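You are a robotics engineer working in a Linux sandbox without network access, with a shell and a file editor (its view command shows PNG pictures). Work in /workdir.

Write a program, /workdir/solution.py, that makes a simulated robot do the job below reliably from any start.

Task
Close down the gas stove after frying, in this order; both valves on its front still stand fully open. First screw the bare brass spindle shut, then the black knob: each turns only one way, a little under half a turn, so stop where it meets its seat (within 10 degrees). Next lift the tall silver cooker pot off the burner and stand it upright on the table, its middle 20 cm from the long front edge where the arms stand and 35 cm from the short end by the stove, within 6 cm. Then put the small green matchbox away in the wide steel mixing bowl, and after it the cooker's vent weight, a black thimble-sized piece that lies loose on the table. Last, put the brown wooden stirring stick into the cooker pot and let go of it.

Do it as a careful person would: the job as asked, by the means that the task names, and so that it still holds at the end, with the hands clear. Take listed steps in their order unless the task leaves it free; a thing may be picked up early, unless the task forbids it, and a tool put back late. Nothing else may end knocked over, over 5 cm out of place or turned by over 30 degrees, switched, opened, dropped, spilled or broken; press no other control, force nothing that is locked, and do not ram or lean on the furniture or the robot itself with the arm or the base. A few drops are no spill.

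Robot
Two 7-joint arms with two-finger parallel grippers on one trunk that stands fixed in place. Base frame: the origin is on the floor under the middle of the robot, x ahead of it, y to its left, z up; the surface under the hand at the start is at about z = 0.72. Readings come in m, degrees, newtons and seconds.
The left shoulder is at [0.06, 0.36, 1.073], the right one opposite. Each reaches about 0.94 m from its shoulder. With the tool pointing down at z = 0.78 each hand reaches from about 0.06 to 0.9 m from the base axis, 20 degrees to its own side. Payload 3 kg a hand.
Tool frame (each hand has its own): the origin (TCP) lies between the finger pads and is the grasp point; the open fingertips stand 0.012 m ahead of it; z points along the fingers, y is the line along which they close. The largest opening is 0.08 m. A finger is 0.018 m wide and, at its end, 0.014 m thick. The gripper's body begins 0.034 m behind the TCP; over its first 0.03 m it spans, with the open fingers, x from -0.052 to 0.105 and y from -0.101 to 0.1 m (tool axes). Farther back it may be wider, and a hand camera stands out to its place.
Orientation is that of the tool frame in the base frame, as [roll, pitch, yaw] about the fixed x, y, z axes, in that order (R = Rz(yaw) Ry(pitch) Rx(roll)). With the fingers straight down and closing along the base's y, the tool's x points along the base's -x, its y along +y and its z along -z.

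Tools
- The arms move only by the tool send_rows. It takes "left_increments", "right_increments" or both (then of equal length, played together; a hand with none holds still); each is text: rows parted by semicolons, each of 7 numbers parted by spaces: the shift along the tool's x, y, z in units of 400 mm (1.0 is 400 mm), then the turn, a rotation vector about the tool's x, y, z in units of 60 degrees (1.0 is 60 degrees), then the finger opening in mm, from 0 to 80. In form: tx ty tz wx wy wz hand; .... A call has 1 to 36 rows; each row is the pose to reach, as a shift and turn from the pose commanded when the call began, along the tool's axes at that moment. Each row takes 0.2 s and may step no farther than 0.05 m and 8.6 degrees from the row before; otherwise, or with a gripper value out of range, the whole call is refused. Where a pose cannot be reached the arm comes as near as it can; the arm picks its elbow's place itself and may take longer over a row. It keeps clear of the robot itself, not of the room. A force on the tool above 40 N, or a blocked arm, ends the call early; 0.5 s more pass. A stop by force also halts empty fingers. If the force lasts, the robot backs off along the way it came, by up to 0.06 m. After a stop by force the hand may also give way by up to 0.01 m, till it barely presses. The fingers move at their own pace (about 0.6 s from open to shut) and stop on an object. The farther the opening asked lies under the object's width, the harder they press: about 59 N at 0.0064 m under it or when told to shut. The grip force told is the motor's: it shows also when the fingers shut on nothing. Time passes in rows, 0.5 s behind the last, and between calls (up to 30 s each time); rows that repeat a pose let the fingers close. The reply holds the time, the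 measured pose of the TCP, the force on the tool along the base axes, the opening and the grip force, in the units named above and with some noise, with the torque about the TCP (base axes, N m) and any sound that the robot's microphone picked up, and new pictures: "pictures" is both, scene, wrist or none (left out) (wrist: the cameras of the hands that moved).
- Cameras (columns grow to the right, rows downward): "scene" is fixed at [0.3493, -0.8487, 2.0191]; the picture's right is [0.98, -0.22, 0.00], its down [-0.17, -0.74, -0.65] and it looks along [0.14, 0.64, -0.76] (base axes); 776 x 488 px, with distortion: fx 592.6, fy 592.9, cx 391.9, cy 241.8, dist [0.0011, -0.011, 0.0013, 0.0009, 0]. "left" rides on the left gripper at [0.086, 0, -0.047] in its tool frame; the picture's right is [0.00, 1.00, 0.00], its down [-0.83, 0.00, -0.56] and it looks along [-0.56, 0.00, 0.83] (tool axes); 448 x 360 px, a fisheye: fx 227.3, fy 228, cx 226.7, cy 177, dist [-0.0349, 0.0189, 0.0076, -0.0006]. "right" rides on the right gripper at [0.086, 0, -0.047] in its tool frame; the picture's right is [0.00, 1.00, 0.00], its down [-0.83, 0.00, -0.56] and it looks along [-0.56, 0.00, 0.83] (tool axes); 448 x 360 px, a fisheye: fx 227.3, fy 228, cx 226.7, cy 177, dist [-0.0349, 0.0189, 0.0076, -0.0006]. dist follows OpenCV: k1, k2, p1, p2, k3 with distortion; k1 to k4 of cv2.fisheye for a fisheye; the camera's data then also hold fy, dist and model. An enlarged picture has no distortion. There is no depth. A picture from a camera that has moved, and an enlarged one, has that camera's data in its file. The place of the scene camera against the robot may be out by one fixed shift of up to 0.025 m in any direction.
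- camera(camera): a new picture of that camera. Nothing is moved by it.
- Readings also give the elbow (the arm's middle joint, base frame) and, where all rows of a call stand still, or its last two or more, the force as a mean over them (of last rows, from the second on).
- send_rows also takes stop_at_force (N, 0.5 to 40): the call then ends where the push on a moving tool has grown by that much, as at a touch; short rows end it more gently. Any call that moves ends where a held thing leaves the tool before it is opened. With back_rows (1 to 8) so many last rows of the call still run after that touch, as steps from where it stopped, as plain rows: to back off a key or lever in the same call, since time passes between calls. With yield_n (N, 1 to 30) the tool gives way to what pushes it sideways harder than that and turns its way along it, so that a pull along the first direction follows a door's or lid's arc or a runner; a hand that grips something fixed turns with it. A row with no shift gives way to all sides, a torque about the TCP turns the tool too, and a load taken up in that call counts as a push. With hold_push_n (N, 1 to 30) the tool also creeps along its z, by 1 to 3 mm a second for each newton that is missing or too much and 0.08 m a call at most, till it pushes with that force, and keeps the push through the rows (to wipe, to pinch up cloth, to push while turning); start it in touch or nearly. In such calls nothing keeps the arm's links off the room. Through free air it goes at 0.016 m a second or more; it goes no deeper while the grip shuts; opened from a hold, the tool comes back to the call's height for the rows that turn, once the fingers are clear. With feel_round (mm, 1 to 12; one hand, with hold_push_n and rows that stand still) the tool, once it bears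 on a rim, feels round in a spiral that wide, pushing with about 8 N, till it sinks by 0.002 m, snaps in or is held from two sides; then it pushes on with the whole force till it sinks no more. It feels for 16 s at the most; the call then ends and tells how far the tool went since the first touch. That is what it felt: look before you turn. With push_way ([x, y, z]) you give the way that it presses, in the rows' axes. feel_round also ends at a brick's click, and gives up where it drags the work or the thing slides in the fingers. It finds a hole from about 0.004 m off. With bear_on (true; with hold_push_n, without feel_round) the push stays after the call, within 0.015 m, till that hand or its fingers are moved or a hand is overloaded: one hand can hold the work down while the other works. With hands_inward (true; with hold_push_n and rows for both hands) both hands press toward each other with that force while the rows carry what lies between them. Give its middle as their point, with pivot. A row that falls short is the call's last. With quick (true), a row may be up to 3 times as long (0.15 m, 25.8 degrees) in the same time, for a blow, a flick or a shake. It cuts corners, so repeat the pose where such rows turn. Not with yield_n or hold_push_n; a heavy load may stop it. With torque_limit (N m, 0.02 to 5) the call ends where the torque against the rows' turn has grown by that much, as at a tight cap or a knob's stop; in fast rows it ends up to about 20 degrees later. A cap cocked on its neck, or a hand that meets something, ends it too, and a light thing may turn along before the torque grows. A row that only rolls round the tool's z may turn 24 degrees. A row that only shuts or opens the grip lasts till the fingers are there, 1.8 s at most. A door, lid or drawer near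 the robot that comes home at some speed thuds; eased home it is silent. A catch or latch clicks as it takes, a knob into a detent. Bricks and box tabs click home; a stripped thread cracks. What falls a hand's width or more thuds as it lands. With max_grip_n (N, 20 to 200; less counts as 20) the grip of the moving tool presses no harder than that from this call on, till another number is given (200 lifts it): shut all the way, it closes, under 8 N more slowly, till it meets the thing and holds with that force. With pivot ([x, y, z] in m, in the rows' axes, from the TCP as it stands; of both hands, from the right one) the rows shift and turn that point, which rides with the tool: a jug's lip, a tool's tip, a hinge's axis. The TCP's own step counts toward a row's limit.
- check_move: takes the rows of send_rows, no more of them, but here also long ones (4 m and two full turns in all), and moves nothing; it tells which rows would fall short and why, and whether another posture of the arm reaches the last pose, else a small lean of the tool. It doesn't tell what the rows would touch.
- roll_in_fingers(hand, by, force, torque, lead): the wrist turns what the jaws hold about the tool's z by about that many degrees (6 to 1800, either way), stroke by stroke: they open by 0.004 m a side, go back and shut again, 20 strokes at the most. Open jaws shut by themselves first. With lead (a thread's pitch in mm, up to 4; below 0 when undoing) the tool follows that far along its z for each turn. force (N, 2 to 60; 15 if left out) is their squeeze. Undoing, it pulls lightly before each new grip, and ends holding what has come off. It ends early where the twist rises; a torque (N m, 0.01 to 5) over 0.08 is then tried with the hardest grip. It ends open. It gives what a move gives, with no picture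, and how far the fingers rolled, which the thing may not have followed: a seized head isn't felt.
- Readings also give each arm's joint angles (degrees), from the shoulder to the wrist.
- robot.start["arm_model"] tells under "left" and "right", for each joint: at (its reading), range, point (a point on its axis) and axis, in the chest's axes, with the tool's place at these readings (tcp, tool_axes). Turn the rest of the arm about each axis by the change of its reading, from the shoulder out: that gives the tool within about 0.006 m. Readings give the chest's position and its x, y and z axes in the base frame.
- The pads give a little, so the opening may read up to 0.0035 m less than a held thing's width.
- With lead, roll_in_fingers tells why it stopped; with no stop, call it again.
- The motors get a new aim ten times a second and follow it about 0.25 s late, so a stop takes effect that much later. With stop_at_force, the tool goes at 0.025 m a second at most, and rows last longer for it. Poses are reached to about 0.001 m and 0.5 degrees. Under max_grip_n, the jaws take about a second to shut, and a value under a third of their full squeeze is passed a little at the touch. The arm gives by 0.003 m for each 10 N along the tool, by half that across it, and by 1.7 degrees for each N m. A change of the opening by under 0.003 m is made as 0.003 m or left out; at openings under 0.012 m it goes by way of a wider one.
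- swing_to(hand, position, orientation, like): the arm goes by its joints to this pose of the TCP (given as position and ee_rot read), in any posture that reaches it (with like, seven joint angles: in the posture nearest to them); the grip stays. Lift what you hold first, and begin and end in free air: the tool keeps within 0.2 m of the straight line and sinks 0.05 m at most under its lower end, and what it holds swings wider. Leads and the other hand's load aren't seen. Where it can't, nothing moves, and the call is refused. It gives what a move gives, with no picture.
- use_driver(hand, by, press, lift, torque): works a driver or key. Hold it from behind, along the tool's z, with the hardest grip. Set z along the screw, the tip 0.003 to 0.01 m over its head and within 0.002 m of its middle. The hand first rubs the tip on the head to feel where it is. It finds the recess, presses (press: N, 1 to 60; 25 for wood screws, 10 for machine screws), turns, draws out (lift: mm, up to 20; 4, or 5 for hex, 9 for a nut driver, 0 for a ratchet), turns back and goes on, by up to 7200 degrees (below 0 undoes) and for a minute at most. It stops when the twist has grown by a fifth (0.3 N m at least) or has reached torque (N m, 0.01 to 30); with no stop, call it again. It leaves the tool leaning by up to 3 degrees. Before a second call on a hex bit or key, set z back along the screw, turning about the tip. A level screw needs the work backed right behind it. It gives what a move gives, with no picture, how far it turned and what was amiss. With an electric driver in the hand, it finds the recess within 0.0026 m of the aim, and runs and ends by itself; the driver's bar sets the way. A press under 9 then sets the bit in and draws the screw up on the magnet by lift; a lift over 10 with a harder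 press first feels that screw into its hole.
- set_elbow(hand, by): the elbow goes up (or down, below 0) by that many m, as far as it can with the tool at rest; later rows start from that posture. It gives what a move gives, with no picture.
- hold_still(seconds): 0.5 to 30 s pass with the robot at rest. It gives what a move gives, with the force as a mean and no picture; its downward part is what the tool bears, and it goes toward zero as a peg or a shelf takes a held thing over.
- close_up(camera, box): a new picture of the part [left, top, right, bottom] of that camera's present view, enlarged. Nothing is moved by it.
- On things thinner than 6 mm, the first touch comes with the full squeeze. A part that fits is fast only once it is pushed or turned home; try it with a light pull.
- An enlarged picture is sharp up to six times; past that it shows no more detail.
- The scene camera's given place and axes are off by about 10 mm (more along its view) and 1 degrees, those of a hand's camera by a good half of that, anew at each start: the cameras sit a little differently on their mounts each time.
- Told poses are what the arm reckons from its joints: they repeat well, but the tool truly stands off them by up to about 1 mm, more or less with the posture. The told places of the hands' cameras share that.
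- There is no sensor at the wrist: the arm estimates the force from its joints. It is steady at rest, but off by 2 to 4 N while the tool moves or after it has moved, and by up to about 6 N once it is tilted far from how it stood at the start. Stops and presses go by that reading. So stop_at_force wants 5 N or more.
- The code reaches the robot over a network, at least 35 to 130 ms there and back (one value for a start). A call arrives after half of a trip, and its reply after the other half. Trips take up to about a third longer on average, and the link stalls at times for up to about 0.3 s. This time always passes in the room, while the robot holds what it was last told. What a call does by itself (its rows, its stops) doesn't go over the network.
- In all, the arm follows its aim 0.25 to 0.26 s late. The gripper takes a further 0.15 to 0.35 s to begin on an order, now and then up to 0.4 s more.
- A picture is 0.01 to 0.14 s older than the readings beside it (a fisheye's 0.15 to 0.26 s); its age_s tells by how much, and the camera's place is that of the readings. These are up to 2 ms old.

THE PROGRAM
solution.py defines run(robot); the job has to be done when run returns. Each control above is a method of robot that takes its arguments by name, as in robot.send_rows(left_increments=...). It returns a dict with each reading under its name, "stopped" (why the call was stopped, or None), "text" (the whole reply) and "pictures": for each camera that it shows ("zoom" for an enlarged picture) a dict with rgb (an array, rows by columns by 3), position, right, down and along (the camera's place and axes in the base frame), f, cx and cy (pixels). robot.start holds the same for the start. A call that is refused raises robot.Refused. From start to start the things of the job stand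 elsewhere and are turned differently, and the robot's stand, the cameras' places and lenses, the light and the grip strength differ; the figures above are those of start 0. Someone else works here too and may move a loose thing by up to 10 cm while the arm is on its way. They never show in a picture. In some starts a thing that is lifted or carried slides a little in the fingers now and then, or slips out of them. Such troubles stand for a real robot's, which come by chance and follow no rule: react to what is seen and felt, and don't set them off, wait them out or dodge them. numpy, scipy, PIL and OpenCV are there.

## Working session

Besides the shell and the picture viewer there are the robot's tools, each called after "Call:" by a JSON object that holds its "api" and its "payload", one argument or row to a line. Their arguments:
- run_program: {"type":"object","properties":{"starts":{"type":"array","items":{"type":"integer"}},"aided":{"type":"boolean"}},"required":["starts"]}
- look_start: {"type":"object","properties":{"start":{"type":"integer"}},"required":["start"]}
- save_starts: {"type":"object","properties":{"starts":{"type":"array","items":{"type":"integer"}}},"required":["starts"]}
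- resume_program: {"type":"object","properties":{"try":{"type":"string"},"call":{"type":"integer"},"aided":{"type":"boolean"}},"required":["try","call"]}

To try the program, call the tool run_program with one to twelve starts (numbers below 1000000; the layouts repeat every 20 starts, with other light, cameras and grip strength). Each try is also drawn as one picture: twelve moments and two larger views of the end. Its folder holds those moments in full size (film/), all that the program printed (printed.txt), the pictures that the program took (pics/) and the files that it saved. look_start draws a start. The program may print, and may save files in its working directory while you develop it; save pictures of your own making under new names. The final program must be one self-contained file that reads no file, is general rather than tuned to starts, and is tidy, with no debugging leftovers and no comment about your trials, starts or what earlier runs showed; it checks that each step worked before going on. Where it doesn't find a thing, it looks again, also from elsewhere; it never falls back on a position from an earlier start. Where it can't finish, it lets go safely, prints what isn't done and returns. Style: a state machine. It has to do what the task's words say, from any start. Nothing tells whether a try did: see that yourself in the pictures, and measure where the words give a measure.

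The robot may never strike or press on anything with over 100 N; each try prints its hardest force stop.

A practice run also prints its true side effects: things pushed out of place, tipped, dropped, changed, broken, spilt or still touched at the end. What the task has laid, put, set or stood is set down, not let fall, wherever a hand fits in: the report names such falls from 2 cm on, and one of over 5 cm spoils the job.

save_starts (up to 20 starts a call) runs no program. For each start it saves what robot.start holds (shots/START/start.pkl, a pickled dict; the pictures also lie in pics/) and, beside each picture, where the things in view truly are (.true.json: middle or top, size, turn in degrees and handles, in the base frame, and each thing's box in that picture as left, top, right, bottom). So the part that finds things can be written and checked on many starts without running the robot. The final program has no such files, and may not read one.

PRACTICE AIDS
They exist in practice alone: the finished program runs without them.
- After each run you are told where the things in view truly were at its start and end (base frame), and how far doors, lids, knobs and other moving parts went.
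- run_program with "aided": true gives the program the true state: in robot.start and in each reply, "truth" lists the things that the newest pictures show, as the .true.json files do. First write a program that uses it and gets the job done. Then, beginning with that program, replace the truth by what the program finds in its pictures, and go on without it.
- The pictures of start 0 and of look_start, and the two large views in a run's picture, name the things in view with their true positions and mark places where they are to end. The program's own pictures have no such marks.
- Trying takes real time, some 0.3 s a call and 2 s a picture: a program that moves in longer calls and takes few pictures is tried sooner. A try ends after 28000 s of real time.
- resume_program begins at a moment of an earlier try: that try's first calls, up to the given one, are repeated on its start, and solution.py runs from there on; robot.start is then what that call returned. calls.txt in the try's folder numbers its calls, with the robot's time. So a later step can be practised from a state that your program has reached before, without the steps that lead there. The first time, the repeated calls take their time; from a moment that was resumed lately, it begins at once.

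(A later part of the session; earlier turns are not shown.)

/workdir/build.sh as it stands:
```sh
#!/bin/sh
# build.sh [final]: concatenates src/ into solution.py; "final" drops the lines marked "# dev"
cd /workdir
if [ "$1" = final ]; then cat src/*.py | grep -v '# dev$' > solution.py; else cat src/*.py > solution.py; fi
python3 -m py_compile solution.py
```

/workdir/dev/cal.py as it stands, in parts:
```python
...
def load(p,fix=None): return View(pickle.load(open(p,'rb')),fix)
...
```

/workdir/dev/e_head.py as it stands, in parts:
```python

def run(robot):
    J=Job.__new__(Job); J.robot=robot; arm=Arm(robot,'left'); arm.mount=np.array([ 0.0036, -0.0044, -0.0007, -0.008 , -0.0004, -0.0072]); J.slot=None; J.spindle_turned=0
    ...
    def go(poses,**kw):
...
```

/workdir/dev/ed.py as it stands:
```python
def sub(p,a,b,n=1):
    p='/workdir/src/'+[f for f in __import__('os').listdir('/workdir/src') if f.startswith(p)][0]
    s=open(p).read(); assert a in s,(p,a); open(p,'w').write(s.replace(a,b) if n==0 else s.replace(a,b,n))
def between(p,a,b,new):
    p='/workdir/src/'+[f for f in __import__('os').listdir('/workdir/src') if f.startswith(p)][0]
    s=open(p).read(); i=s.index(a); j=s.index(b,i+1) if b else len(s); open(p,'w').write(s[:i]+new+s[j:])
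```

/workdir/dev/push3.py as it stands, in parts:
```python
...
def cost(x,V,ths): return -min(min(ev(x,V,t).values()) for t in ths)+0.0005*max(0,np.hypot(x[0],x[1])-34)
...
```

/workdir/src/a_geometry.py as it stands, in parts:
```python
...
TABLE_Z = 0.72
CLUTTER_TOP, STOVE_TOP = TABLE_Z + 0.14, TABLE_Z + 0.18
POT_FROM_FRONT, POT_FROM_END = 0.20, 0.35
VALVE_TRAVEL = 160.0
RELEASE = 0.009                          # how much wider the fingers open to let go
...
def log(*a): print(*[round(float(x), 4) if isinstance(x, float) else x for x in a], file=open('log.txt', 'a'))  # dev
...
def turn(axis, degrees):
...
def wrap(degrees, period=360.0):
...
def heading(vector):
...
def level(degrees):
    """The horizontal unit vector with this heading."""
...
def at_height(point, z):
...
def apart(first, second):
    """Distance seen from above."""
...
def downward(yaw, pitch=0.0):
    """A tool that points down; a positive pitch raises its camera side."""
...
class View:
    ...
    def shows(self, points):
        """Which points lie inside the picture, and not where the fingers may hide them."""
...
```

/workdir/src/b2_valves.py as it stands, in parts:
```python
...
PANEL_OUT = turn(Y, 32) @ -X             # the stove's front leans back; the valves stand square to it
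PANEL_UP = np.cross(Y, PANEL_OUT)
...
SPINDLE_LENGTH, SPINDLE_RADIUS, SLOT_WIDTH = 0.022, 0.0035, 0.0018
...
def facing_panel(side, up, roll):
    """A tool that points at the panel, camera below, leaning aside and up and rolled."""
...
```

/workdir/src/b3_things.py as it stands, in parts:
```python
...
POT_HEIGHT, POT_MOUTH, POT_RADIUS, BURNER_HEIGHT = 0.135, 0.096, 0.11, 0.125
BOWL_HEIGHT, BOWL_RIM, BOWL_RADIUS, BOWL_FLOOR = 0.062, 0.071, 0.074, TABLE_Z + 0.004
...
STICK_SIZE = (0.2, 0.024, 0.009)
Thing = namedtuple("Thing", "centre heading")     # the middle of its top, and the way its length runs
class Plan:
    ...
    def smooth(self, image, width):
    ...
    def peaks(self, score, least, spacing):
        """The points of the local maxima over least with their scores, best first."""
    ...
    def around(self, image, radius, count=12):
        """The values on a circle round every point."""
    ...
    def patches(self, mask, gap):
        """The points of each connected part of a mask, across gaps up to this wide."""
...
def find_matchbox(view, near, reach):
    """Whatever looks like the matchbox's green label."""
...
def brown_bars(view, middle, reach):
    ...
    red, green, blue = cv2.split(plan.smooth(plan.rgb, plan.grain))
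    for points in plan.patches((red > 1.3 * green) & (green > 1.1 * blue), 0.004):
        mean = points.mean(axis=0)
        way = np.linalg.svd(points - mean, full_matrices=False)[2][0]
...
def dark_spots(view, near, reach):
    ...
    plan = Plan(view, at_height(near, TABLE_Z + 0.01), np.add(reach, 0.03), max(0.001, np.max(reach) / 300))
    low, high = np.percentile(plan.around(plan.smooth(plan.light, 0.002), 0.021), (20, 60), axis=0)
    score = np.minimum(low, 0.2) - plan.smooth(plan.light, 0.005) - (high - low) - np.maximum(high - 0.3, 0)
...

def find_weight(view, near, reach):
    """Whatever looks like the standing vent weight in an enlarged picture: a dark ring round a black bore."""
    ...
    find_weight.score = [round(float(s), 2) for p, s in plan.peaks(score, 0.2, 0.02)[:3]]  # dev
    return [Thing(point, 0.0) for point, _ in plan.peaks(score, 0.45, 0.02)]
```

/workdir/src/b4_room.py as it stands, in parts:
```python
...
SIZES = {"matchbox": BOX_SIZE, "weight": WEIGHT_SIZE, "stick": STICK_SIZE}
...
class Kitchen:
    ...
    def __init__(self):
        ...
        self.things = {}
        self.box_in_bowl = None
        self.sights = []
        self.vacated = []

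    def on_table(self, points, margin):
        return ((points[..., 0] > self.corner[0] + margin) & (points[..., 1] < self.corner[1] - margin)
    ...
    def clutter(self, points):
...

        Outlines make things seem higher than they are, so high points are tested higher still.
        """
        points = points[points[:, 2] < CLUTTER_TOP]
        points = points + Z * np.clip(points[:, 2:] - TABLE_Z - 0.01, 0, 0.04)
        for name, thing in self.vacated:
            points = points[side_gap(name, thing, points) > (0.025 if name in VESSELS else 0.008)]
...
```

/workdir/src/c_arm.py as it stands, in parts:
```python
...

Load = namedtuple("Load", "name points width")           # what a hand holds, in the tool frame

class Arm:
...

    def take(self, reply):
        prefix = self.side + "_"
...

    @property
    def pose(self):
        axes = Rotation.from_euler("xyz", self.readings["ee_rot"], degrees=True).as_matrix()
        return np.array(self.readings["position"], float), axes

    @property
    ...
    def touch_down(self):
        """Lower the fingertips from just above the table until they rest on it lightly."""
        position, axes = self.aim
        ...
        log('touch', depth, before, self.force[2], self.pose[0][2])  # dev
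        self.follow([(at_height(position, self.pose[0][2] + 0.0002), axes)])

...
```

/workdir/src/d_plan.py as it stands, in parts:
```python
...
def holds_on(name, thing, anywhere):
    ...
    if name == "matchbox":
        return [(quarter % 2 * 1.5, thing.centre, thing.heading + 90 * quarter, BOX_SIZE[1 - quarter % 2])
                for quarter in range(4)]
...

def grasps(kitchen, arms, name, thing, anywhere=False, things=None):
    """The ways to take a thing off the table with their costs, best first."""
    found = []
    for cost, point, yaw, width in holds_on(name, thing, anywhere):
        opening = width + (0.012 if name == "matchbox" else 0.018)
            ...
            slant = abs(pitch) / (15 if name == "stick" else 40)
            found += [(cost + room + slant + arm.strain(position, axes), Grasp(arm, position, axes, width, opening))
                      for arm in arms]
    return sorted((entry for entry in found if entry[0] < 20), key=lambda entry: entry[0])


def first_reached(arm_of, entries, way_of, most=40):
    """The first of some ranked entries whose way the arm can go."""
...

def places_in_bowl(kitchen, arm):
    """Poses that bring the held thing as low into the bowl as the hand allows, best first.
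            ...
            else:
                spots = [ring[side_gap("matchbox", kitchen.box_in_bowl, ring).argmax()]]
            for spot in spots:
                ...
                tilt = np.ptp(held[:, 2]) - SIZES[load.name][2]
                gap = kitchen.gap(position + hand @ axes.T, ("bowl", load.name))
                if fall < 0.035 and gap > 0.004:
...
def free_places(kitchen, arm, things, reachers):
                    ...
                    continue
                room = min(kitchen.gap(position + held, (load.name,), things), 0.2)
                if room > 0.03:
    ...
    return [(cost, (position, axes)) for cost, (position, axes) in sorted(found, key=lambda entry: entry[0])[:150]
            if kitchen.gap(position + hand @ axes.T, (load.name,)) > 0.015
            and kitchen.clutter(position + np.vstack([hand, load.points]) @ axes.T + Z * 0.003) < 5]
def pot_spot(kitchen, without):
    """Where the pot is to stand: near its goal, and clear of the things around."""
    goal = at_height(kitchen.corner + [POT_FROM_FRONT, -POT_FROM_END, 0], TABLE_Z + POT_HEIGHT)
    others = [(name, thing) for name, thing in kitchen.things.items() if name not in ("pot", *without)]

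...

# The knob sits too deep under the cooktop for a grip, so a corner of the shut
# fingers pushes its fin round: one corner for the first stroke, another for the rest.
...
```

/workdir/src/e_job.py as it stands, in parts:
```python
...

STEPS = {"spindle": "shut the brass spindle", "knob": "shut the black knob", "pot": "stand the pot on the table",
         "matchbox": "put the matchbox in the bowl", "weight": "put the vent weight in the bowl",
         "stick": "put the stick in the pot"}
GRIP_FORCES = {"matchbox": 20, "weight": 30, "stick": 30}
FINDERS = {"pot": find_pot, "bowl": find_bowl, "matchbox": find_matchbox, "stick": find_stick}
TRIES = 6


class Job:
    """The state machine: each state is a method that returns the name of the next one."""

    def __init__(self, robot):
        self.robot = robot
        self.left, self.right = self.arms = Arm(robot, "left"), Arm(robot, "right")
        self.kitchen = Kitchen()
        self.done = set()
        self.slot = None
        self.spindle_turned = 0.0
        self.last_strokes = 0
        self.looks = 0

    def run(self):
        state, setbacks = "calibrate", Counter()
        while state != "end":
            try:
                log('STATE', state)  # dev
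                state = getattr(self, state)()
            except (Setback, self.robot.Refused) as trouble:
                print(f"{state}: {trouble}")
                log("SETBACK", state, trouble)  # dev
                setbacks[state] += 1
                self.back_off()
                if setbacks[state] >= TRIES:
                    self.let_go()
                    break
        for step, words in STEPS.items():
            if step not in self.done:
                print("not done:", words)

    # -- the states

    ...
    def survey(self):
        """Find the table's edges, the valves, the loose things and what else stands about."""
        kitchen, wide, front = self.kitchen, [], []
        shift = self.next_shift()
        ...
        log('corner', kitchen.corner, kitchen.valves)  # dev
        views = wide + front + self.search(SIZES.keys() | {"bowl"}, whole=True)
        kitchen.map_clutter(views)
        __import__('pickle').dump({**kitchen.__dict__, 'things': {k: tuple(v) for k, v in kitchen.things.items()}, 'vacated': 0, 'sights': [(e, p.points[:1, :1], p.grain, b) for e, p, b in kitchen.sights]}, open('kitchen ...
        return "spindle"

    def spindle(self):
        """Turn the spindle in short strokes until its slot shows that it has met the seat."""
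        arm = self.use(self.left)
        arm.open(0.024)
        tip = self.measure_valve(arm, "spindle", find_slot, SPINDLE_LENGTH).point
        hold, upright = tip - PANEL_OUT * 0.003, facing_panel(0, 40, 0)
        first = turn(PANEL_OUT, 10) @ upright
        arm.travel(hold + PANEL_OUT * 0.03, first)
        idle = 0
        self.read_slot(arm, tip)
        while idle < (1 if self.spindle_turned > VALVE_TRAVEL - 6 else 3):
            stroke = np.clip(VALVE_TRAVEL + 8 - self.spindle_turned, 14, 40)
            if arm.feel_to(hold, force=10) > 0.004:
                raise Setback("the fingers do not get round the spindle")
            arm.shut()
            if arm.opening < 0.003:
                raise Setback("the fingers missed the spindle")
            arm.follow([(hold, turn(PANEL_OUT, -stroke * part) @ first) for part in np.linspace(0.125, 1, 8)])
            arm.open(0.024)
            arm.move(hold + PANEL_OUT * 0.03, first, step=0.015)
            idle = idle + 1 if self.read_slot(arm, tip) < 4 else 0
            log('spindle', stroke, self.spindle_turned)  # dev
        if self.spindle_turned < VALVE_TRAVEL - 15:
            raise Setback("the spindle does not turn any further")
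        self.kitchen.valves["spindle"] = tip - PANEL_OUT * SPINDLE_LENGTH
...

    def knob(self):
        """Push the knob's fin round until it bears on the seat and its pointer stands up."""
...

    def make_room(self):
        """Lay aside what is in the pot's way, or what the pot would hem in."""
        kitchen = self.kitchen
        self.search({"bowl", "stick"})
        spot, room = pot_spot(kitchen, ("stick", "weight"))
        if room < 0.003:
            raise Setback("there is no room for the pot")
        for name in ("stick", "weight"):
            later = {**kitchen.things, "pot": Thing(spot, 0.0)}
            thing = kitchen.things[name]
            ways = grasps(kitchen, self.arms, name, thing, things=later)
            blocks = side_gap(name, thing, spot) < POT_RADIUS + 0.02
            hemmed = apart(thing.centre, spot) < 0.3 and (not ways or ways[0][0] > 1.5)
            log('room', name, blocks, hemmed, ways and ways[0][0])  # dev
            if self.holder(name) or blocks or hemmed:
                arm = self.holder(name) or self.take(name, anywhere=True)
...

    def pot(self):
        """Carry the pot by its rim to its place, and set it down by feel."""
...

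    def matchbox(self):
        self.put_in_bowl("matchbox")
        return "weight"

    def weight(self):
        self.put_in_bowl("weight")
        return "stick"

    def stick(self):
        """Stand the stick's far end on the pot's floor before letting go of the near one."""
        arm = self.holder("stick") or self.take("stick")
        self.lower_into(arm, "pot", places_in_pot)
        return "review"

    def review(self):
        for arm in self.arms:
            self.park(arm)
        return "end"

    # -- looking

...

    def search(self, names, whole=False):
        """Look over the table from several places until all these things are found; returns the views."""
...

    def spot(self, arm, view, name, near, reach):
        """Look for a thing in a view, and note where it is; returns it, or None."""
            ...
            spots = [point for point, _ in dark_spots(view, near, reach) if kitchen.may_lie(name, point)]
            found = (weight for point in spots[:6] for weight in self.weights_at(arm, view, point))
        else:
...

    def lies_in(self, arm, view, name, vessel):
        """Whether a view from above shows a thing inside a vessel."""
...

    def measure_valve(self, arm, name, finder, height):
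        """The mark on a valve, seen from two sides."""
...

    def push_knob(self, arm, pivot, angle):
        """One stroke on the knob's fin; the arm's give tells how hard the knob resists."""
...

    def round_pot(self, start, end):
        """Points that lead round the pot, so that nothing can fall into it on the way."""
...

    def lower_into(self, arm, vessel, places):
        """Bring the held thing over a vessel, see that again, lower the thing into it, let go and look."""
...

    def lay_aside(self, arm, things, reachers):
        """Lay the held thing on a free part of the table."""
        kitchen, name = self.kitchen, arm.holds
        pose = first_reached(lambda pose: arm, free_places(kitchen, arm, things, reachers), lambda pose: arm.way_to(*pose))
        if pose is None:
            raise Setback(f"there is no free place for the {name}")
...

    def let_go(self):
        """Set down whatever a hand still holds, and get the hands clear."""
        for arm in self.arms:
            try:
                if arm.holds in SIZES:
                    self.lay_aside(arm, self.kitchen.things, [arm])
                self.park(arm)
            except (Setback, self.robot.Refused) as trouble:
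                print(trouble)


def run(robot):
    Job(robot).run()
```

View /workdir/v/m.png

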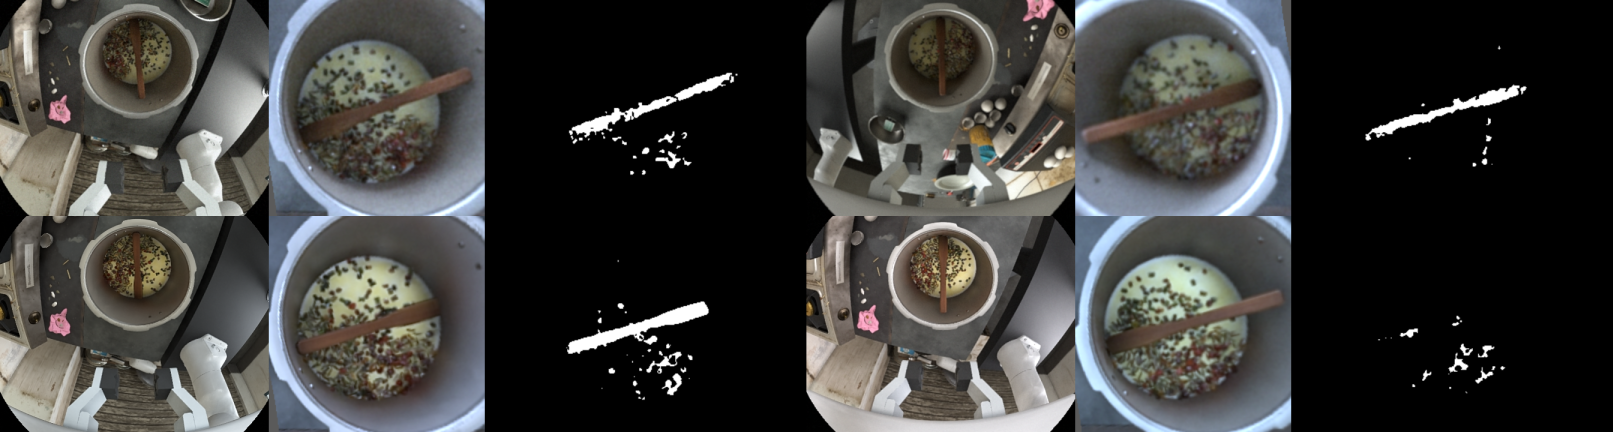

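```bash
cd /workdir && cp -r src /tmp/src_022 && python3 - <<'E'
exec(open('dev/ed.py').read())
# ---- finders
sub('b3','''    for points in plan.patches((red > 1.3 * green) & (green > 1.1 * blue), 0.004):
''','''    brown = ((red > 1.3 * green) & (green > 1.1 * blue)).astype(np.uint8)
    for points in plan.patches(cv2.morphologyEx(brown, cv2.MORPH_OPEN, np.ones((5, 5), np.uint8)) > 0, 0.006):
''')
between('b3','    low, high = np.percentile(plan.around(plan.smooth(plan.light, 0.002), 0.021)','def find_weight','''    ring, middle = plan.around(plan.smooth(plan.light, 0.002), 0.021, 16), plan.smooth(plan.light, 0.005)
    alone, crowded = (np.minimum(low, 0.2) - middle - (high - low) - np.maximum(high - 0.3, 0)
                      for low, high in (np.percentile(ring, shares, axis=0) for shares in ((5, 80), (20, 60))))
    return plan.peaks(np.maximum(alone, crowded / 8), 0.01, 0.03)


''')
sub('b3','plan.peaks(score, 0.45, 0.02)]','plan.peaks(score, 0.55, 0.02)]')
# ---- room
sub('b4','''        points = points + Z * np.clip(points[:, 2:] - TABLE_Z - 0.01, 0, 0.04)
''','''        points[:, 2] = TABLE_Z + np.interp(points[:, 2] - TABLE_Z, [0, 0.01, 0.05, 0.08], [0, 0.01, 0.09, 0.12])
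''')
sub('b4',"so high points are tested higher still.","so points are tested somewhat higher.")
sub('b4','''    def on_table(''','''    @property
    def pot_goal(self):
        return at_height(self.corner + [POT_FROM_FRONT, -POT_FROM_END, 0], TABLE_Z + POT_HEIGHT)

    def on_table(''')
# ---- arm
sub('c_arm','self.pose[0][2] + 0.0002), axes)])','self.pose[0][2] + 0.001), axes)])')
sub('c_arm','"""Lower the fingertips from just above the table until they rest on it lightly."""','"""Feel for the table from just above it, and bring the fingertips within a millimetre of it."""')
# ---- plans
sub('d_plan','quarter % 2 * 1.5','quarter % 2 * 3.0')
sub('d_plan','''def grasps(kitchen, arms, name, thing, anywhere=False, things=None):
    """The ways to take a thing off the table with their costs, best first."""
    found = []
''','''def grasps(kitchen, arms, name, anywhere=False, things=None):
    """The ways to take a thing off the table with their costs, best first; arms gives each arm's own cost."""
    thing, found = kitchen.things[name], []
''')
sub('d_plan','''            found += [(cost + room + slant + arm.strain(position, axes), Grasp(arm, position, axes, width, opening))
                      for arm in arms]
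''','''            found += [(cost + room + slant + own + arm.strain(position, axes), Grasp(arm, position, axes, width, opening))
                      for arm, own in arms.items()]
''')
between('d_plan','def first_reached','def places_in_bowl','''def first_that(test, ranked, most=40):
    """The first of some ranked entries that passes a test, or None."""
    return next((entry for _, entry in ranked[:most] if test(entry)), None)


''')
sub('d_plan','''axes.T, ("bowl", load.name))''','''axes.T, ("bowl",))''')
sub('d_plan','''kitchen.gap(position + held, (load.name,), things), 0.2)''','''kitchen.gap(position + held, (load.name,), things), 0.2)''')
sub('d_plan','''kitchen.gap(position + hand @ axes.T, (load.name,)) > 0.015''','''kitchen.gap(position + hand @ axes.T) > 0.015''')
sub('d_plan','''    goal = at_height(kitchen.corner + [POT_FROM_FRONT, -POT_FROM_END, 0], TABLE_Z + POT_HEIGHT)
''','''    goal = kitchen.pot_goal
''')
sub('d_plan','''# The knob sits too deep''','''# The pads slip on the spindle where it is stiff. The edge of a finger's white shank bites
# better when it is pressed on the spindle's end; it has to lie close to the middle of that.
FINGER_EDGE = np.array([-0.0074, 0.0095, 0.0113])
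EDGE_SHIFTS = (0.0, -0.001, 0.001, 0.0, -0.002, 0.002)
EDGE_PRESS, ARM_STIFFNESS = 37.5, 8000.0


def spindle_pose(tip, angle, out, point=np.zeros(3)):
    """The pose, turned round the spindle by angle, that has a point of the tool this far out from its tip."""
    axes = turn(PANEL_OUT, angle) @ facing_panel(0, 40, 0)
    return tip + PANEL_OUT * out - axes @ point, axes


# The knob sits too deep''')
# ---- job
between('e_job','STEPS = ','    # -- the states','''STEPS = {"spindle": "shut the brass spindle", "knob": "shut the black knob", "pot": "stand the pot on the table",
         "matchbox": "put the matchbox in the bowl", "weight": "put the vent weight in the bowl",
         "stick": "put the stick in the pot"}
GRIP_FORCES = {"matchbox": 20, "weight": 30, "stick": 30}
FINDERS = {"pot": find_pot, "bowl": find_bowl, "matchbox": find_matchbox, "stick": find_stick}
MOST_SETBACKS, MOST_VISITS = 8, 40


class Job:
    """The state machine: each state is a method that returns the name of the next one."""

    def __init__(self, robot):
        self.robot = robot
        self.left, self.right = self.arms = Arm(robot, "left"), Arm(robot, "right")
        self.kitchen = Kitchen()
        self.done = set()
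        self.let_into_vessel = set()
        self.falls_short = {}
        self.slot = None
        self.spindle_turned = 0.0
        self.last_strokes = 0
        self.looks = 0

    def run(self):
        state, visits, setbacks = "calibrate", Counter(), Counter()
        while state != "end" and setbacks[state] < MOST_SETBACKS and visits[state] < MOST_VISITS:
            visits[state] += 1
            try:
                log('STATE', state)  # dev
                state = getattr(self, state)()
            except (Setback, self.robot.Refused) as trouble:
                print(f"{state}: {trouble}")
                log("SETBACK", state, trouble)  # dev
                setbacks[state] += 1
                self.back_off()
        self.let_go()
        for step, words in STEPS.items():
            if step not in self.done:
                print("not done:", words)

''')
sub('e_job','''        views = wide + front + self.search(SIZES.keys() | {"bowl"}, whole=True)
        kitchen.map_clutter(views)
''','''        self.search(SIZES.keys() | {"bowl"}, tour)
        kitchen.map_clutter(wide + front + tour)
''')
sub('e_job','kitchen, wide, front = self.kitchen, [], []','kitchen, wide, front, tour = self.kitchen, [], [], []')
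between('e_job','    def spindle(self)','    def knob(self)','''    def spindle(self):
        """Turn the spindle in short strokes until its slot shows that it has met the seat."""
        arm = self.use(self.left)
        arm.open(0.024)
        tip = self.measure_valve(arm, "spindle", find_slot, SPINDLE_LENGTH).point
        clear = spindle_pose(tip, 10, 0.027)
        arm.travel(*clear)
        self.read_slot(arm, tip)
        idle = 0
        while idle < (1 if self.spindle_turned > VALVE_TRAVEL - 6 else 1 + len(EDGE_SHIFTS)):
            if idle == 0:
                self.pinch_spindle(arm, tip, np.clip(VALVE_TRAVEL + 8 - self.spindle_turned, 14, 40))
            else:
                self.press_spindle(arm, tip + PANEL_UP * EDGE_SHIFTS[idle - 1])
            arm.move(*clear, step=0.015, jaws=24, rest=3)
            idle = idle + 1 if self.read_slot(arm, tip) < 4 else 0
            log('spindle', idle, self.spindle_turned)  # dev
        if self.spindle_turned < VALVE_TRAVEL - 15:
            raise Setback("the spindle does not turn any further")
        self.kitchen.valves["spindle"] = tip - PANEL_OUT * SPINDLE_LENGTH
        self.done.add("spindle")
        return "knob"

''')
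between('e_job','    def make_room(self)','    def pot(self)','''    def make_room(self):
        """Lay aside what is in the pot's way, or what the pot would hem in."""
        kitchen = self.kitchen
        self.search({"bowl", "stick", "weight"} - {arm.holds for arm in self.arms})
        spot, room = pot_spot(kitchen, ("stick", "weight"))
        if room < 0.003:
            raise Setback("there is no room for the pot")
        for name in ("stick", "weight"):
            later = {**kitchen.things, "pot": Thing(spot, 0.0)}
            if self.holder(name) or self.in_the_way(name, later):
                arm = self.holder(name) or self.take(name, dict.fromkeys(self.arms, 0.0), anywhere=True)
                self.lay_aside(arm, later, [arm])
        return "pot"

''')
between('e_job','    def matchbox(self)','    # -- looking','''    def matchbox(self):
        return "weight" if self.put("matchbox", "bowl") else "matchbox"

    def weight(self):
        return "stick" if self.put("weight", "bowl") else "weight"

    def stick(self):
        return "review" if self.put("stick", "pot") else "stick"

    def review(self):
        """Make sure that the pot has stayed at its place."""
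        if apart(self.kitchen.things["pot"].centre, self.kitchen.pot_goal) > POT_TOLERANCE:
            self.done.remove("pot")
            return "pot"
        return "end"

''')
sub('a_geo','POT_FROM_FRONT, POT_FROM_END = 0.20, 0.35','POT_FROM_FRONT, POT_FROM_END, POT_TOLERANCE = 0.20, 0.35, 0.055')
between('e_job','    def search(self','    def spot(self','''    def search(self, names, tour=None):
        """Look over the table from one place after another until all these things are found.

        With a list for tour, all places are visited and the views are added to it.
        """
        kitchen, missing = self.kitchen, set(names)
        x = kitchen.stove_front - 0.05
        places = {self.left: [(0.36, 0.22, 20), (x, kitchen.corner[1] - 0.1, 8), (x, kitchen.corner[1] - 0.35, 8)],
                  self.right: [(0.36, -0.25, 20), (x, kitchen.corner[1] - 0.55, 8), (x, kitchen.corner[1] - 0.8, 8)]}
        shift = self.next_shift()
        for name in names:
            kitchen.things.pop(name, None)
        for arm, (x, y, pitch) in ((arm, places[arm][stop]) for stop in range(3) for arm in self.arms):
            if not missing and tour is None:
                break
            view = self.use(arm).look_from(np.array([x, y, 1.2]) + shift, downward(0, pitch))
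            middle = np.array([kitchen.corner[0] + 0.22, y, TABLE_Z])
            missing -= {name for name in sorted(missing) if self.spot(arm, view, name, middle, (0.27, 0.42))}
            if tour is not None:
                tour.append(view)
        if missing:
            raise NotFound(f"not found: {', '.join(sorted(missing))}")

''')
sub('c_arm','''Load = namedtuple''','''class NotFound(Setback):
    """A search of the whole table has missed a thing."""


Load = namedtuple''')
sub('e_job','for point in spots[:6]','for point in spots[:8]')
between('e_job','    def lies_in(self','    def measure_valve(','''    def stays(self, arm, name):
        """Whether a last look from close by shows a thing where it was seen before."""
        thing, view = self.kitchen.things[name], arm.look()
        if name == "stick":
            line = thing.centre + level(thing.heading) * np.linspace(-0.5, 0.5, 101)[:, None] * STICK_SIZE[0]
            middle = line[view.shows(line)].mean(axis=0)
            log('stays', [apart(bar.centre, middle) for bar, _ in brown_bars(view, thing.centre, 0.16)])  # dev
            return any(apart(bar.centre, middle) < 0.01 for bar, _ in brown_bars(view, thing.centre, 0.16))
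        seen = self.spot(arm, view, name, thing.centre, 0.03)
        self.kitchen.things[name] = thing
        log('stays', seen and apart(seen.centre, thing.centre))  # dev
        return seen is not None and apart(seen.centre, thing.centre) < 0.007

    def lies_in(self, name, vessel):
        """Whether a view from above shows a thing inside a vessel."""
        kitchen, centre = self.kitchen, self.kitchen.things[vessel].centre
        arm = self.use(min(self.arms, key=lambda arm: apart(arm.aim[0], centre)))
        place = centre + self.next_shift() / 2
        view = arm.look_from(place + Z * LOOKOUTS[vessel], downward(arm.easy_yaw(place), 15))
        if not self.spot(arm, view, vessel, centre, 0.12):
            self.search({vessel})
            return False
        centre = kitchen.things[vessel].centre
        if name == "stick":
            found = [bar for bar, length in brown_bars(view, centre - Z * 0.08, 0.3) if length > 0.08]
        elif name == "matchbox":
            found = find_matchbox(view, centre, 0.05)
        else:
            found = self.weights_at(arm, view, at_height(centre, BOWL_FLOOR), 0.045)
        found = [thing for thing in found if apart(thing.centre, centre) < VESSELS[vessel].floor]
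        log('lies_in', name, [(t.centre - centre, round(t.heading)) for t in found])  # dev
        if found and name == "matchbox":
            kitchen.box_in_bowl = Thing(found[0].centre - centre, found[0].heading)
        return bool(found)

''')
sub('e_job','MOST_SETBACKS, MOST','LOOKOUTS = {"pot": 0.24, "bowl": 0.18}                   # the camera\'s height over the rim\nMOST_SETBACKS, MOST')
sub('d_plan','side_gap("matchbox", kitchen.box_in_bowl, ring)','side_gap("matchbox", kitchen.box_in_bowl, ring - bowl.centre)')
sub('b4','        self.box_in_bowl = None\n','        self.box_in_bowl = None          # counted from the bowl\'s middle\n')
sub('e_job','''    def push_knob(self''','''    def in_the_way(self, name, later):
        """Whether a thing lies where the pot will stand, or so near that no hand would get at it."""
        thing, spot = self.kitchen.things[name], later["pot"].centre
        if side_gap(name, thing, spot) < POT_RADIUS + 0.02:
            return True
        if apart(thing.centre, spot) > 0.3:
            return False
        ways = grasps(self.kitchen, dict.fromkeys(self.arms, 0.0), name, things=later)
        log('room', name, ways and ways[0][0])  # dev
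        return not ways or ways[0][0] > 1.5

    def pinch_spindle(self, arm, tip, stroke):
        """One stroke with the spindle between the pads."""
        if arm.feel_to(spindle_pose(tip, 10, -0.003)[0], force=10) > 0.004:
            raise Setback("the fingers do not get round the spindle")
        arm.shut()
        if arm.opening < 0.003:
            raise Setback("the fingers missed the spindle")
        arm.follow([spindle_pose(tip, 10 - stroke * part, -0.003) for part in np.linspace(0.125, 1, 8)])
        arm.open(0.024)

    def press_spindle(self, arm, tip):
        """One short stroke with a finger's edge pressed on the spindle's end."""
        arm.shut()
        arm.move(*spindle_pose(tip, 10, 0.005, FINGER_EDGE), step=0.015)
        angle, depth = 10, 0.0
        for _ in range(24):
            stopped = arm.follow([spindle_pose(tip, angle, -depth, FINGER_EDGE)], step=0.002, rest=1)
            position, axes = arm.pose
            slid_off = (tip - position - axes @ FINGER_EDGE) @ PANEL_OUT > 0.007
            if stopped or slid_off or angle < -10:
                break
            lack = EDGE_PRESS - np.linalg.norm(arm.force)
            depth += lack / ARM_STIFFNESS + 0.0002 * (lack > 2)
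            angle -= 3 * (lack <= 2)
        log('  press', angle, depth, stopped, arm.force, np.array([PANEL_UP, PANEL_OUT, Y]) @ (position + axes @ FINGER_EDGE - tip) * 1000)  # dev
        arm.follow([spindle_pose(tip, angle, 0.01, FINGER_EDGE)], step=0.005)

    def push_knob(self''')
between('e_job','    def take(self','    def round_pot(','''    def put(self, name, vessel):
        """Take the next step toward having a thing in a vessel; returns whether it is in there."""
        kitchen, arm = self.kitchen, self.holder(name)
        if name in self.done:
            return True
        if vessel not in kitchen.things:
            self.search({vessel})
        elif arm:
            if not self.lower_into(arm, vessel):
                self.falls_short[name] = arm
                self.lay_aside(arm, kitchen.things, self.arms)
        elif name in kitchen.things:
            over = kitchen.things[vessel].centre
            self.take(name, {arm: min(arm.strain(over, downward(arm.easy_yaw(over))), 2)
                             + 5 * (arm is self.falls_short.get(name)) for arm in self.arms})
        elif self.lies_in(name, vessel) or self.lies_in(name, vessel) or not self.is_still_out(name):
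            self.done.add(name)
        return name in self.done

    def is_still_out(self, name):
        """Search the table for a thing that does not show in its vessel."""
        try:
            self.search({name})
        except NotFound:
            if name not in self.let_into_vessel:
                raise
            print(f"the {name} was let go in its vessel and is not on the table, but it does not show")
            return False
        return True

    def take(self, name, arms, anywhere=False):
        """Pick a small thing up from the table; returns the arm that holds it."""
        arm, position, axes, width, opening = self.come_over(name, arms, anywhere)
        short = arm.feel_to(position, force=9)
        log('down', short, arm.force)  # dev
        if short > 0.005:
            raise Setback(f"the fingers do not get down to the {name}")
        if name == "stick":
            arm.touch_down()
        arm.shut(GRIP_FORCES[name])
        log('shut', arm.opening, width, arm.force)  # dev
        if abs(arm.opening - width) > 0.007:
            arm.open(opening)
            raise Setback(f"the fingers missed the {name}")
        position, axes = arm.pose
        arm.load = Load(name, (thing_points(name, self.kitchen.things.pop(name)) - position) @ axes, width)
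        self.let_into_vessel.discard(name)
        arm.move(arm.aim[0] + Z * 0.04, step=0.008)
        arm.look()  # dev
        return arm

    def come_over(self, name, arms, anywhere):
        """Bring open fingers just over a thing, seeing it again on the way; returns the grasp."""
        kitchen = self.kitchen

        def hover(grasp):
            return lookout(thing.centre, grasp.axes, 0.27) if name == "stick" else (grasp.position + Z * 0.14, grasp.axes)

        def reached(grasp):
            down = [(grasp.position + Z * lift, grasp.axes) for lift in (0.14, 0)]
            return self.use(grasp.arm).reaches(grasp.arm.way_to(*hover(grasp)) + down)

        for attempt in range(7):
            thing = kitchen.things[name]
            ways = grasps(kitchen, arms, name, anywhere)
            grasp = first_that(reached, ways)
            if grasp is None:
                self.search({name, "bowl"})
                raise Setback(f"no hand gets at the {name}")
            log('grasp', name, grasp.arm.side, grasp.position, [(round(c, 2), g.arm.side[0], g is grasp) for c, g in ways[:3]], round(heading(-grasp.axes[:, 0])), round(math.degrees(math.asin(grasp.axes[2, 0]))))  # dev
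            arm = grasp.arm
            arm.travel(*hover(grasp), jaws=grasp.opening * 1000)
            seen = self.spot(arm, arm.look(), name, thing.centre, 0.12)
            if seen is None:
                self.search({name})
                continue
            swing = wrap(seen.heading - thing.heading, 180)
            if apart(seen.centre, thing.centre) > 0.012 or abs(swing) > 8:
                continue
            position = seen.centre + turn(Z, swing) @ (grasp.position - thing.centre)
            arm.move(position + Z * 0.14, turn(Z, swing) @ grasp.axes)
            if arm.feel_to(position + Z * 0.06, force=12, rest=1) > 0.005:
                raise Setback(f"something is in the way above the {name}")
            if attempt >= 4 or self.stays(arm, name):
                return grasp._replace(position=position, axes=arm.aim[1])
        raise Setback(f"the {name} is not seen from close by")

''')
between('e_job','    def lower_into(self','    def lay_aside(','''    def lower_into(self, arm, vessel):
        """Bring the held thing over a vessel, see that again, lower the thing into it and let go.

        Returns False if this arm does not get into the vessel.
        """
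        kitchen, name = self.kitchen, arm.holds
        places, over, near = (places_in_pot, 0.2, 0.13) if vessel == "pot" else (places_in_bowl, 0.1, 0.06)

        def hover(pose):
            return lookout(kitchen.things[vessel].centre, downward(heading(pose[1][:, 1]) - 90), LOOKOUTS[vessel])

        def reached(pose):
            return self.use(arm).reaches(arm.way_to(*hover(pose)) + [(pose[0] + Z * over, pose[1]), pose])

        for attempt in range(6):
            known = kitchen.things[vessel]
            ranked = places(kitchen, arm)
            pose = first_that(reached, ranked)
            if pose is None:
                return False
            position, axes = pose
            log('place', name, position, [round(c, 2) for c, p in ranked if p is pose], round(heading(-axes[:, 0])), round(math.degrees(math.asin(axes[2, 0]))))  # dev
            arm.travel(*hover(pose), self.round_pot(arm.aim[0], position) if vessel == "bowl" else (), step=0.025, within=0.008)
            seen = self.spot(arm, arm.look(), vessel, known.centre, 0.12)
            if seen is None:
                self.search({vessel})
            elif apart(seen.centre, known.centre) < 0.012:
                position = position + seen.centre - known.centre
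                arm.move(position + Z * over, axes, step=0.02)
                arm.move(position + Z * near, step=0.02)
                if vessel == "pot" or attempt >= 3 or self.stays(arm, vessel):
                    break
        else:
            raise Setback(f"the {vessel} does not stay where it is")
        short = arm.feel_to(position, force=9)
        log('lowered', short, arm.force, arm.opening)  # dev
        if not arm.holds or short > 0.015:
            raise Setback(f"the {name} does not go down into the {vessel}")
        arm.open(arm.opening + RELEASE)
        self.let_into_vessel.add(name)
        arm.move(position + Z * over, step=0.015)
        return True

''')
sub('e_job','''        pose = first_reached(lambda pose: arm, free_places(kitchen, arm, things, reachers), lambda pose: arm.way_to(*pose))
''','''        pose = first_that(lambda pose: self.use(arm).reaches(arm.way_to(*pose)), free_places(kitchen, arm, things, reachers))
''')
between('e_job','    def let_go(self','def run(robot)','''    def let_go(self):
        """Set down whatever a hand still holds, and get the hands clear."""
        for arm in self.arms:
            try:
                if arm.holds == "pot":
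                    arm.feel_to(at_height(arm.aim[0], TABLE_Z), force=12)
                    arm.open(0.05)
                elif arm.holds:
                    self.lay_aside(arm, self.kitchen.things, [arm])
                self.park(arm)
            except (Setback, self.robot.Refused) as trouble:
                print(trouble)


''')
E
./build.sh
```

```text
(no output)
```

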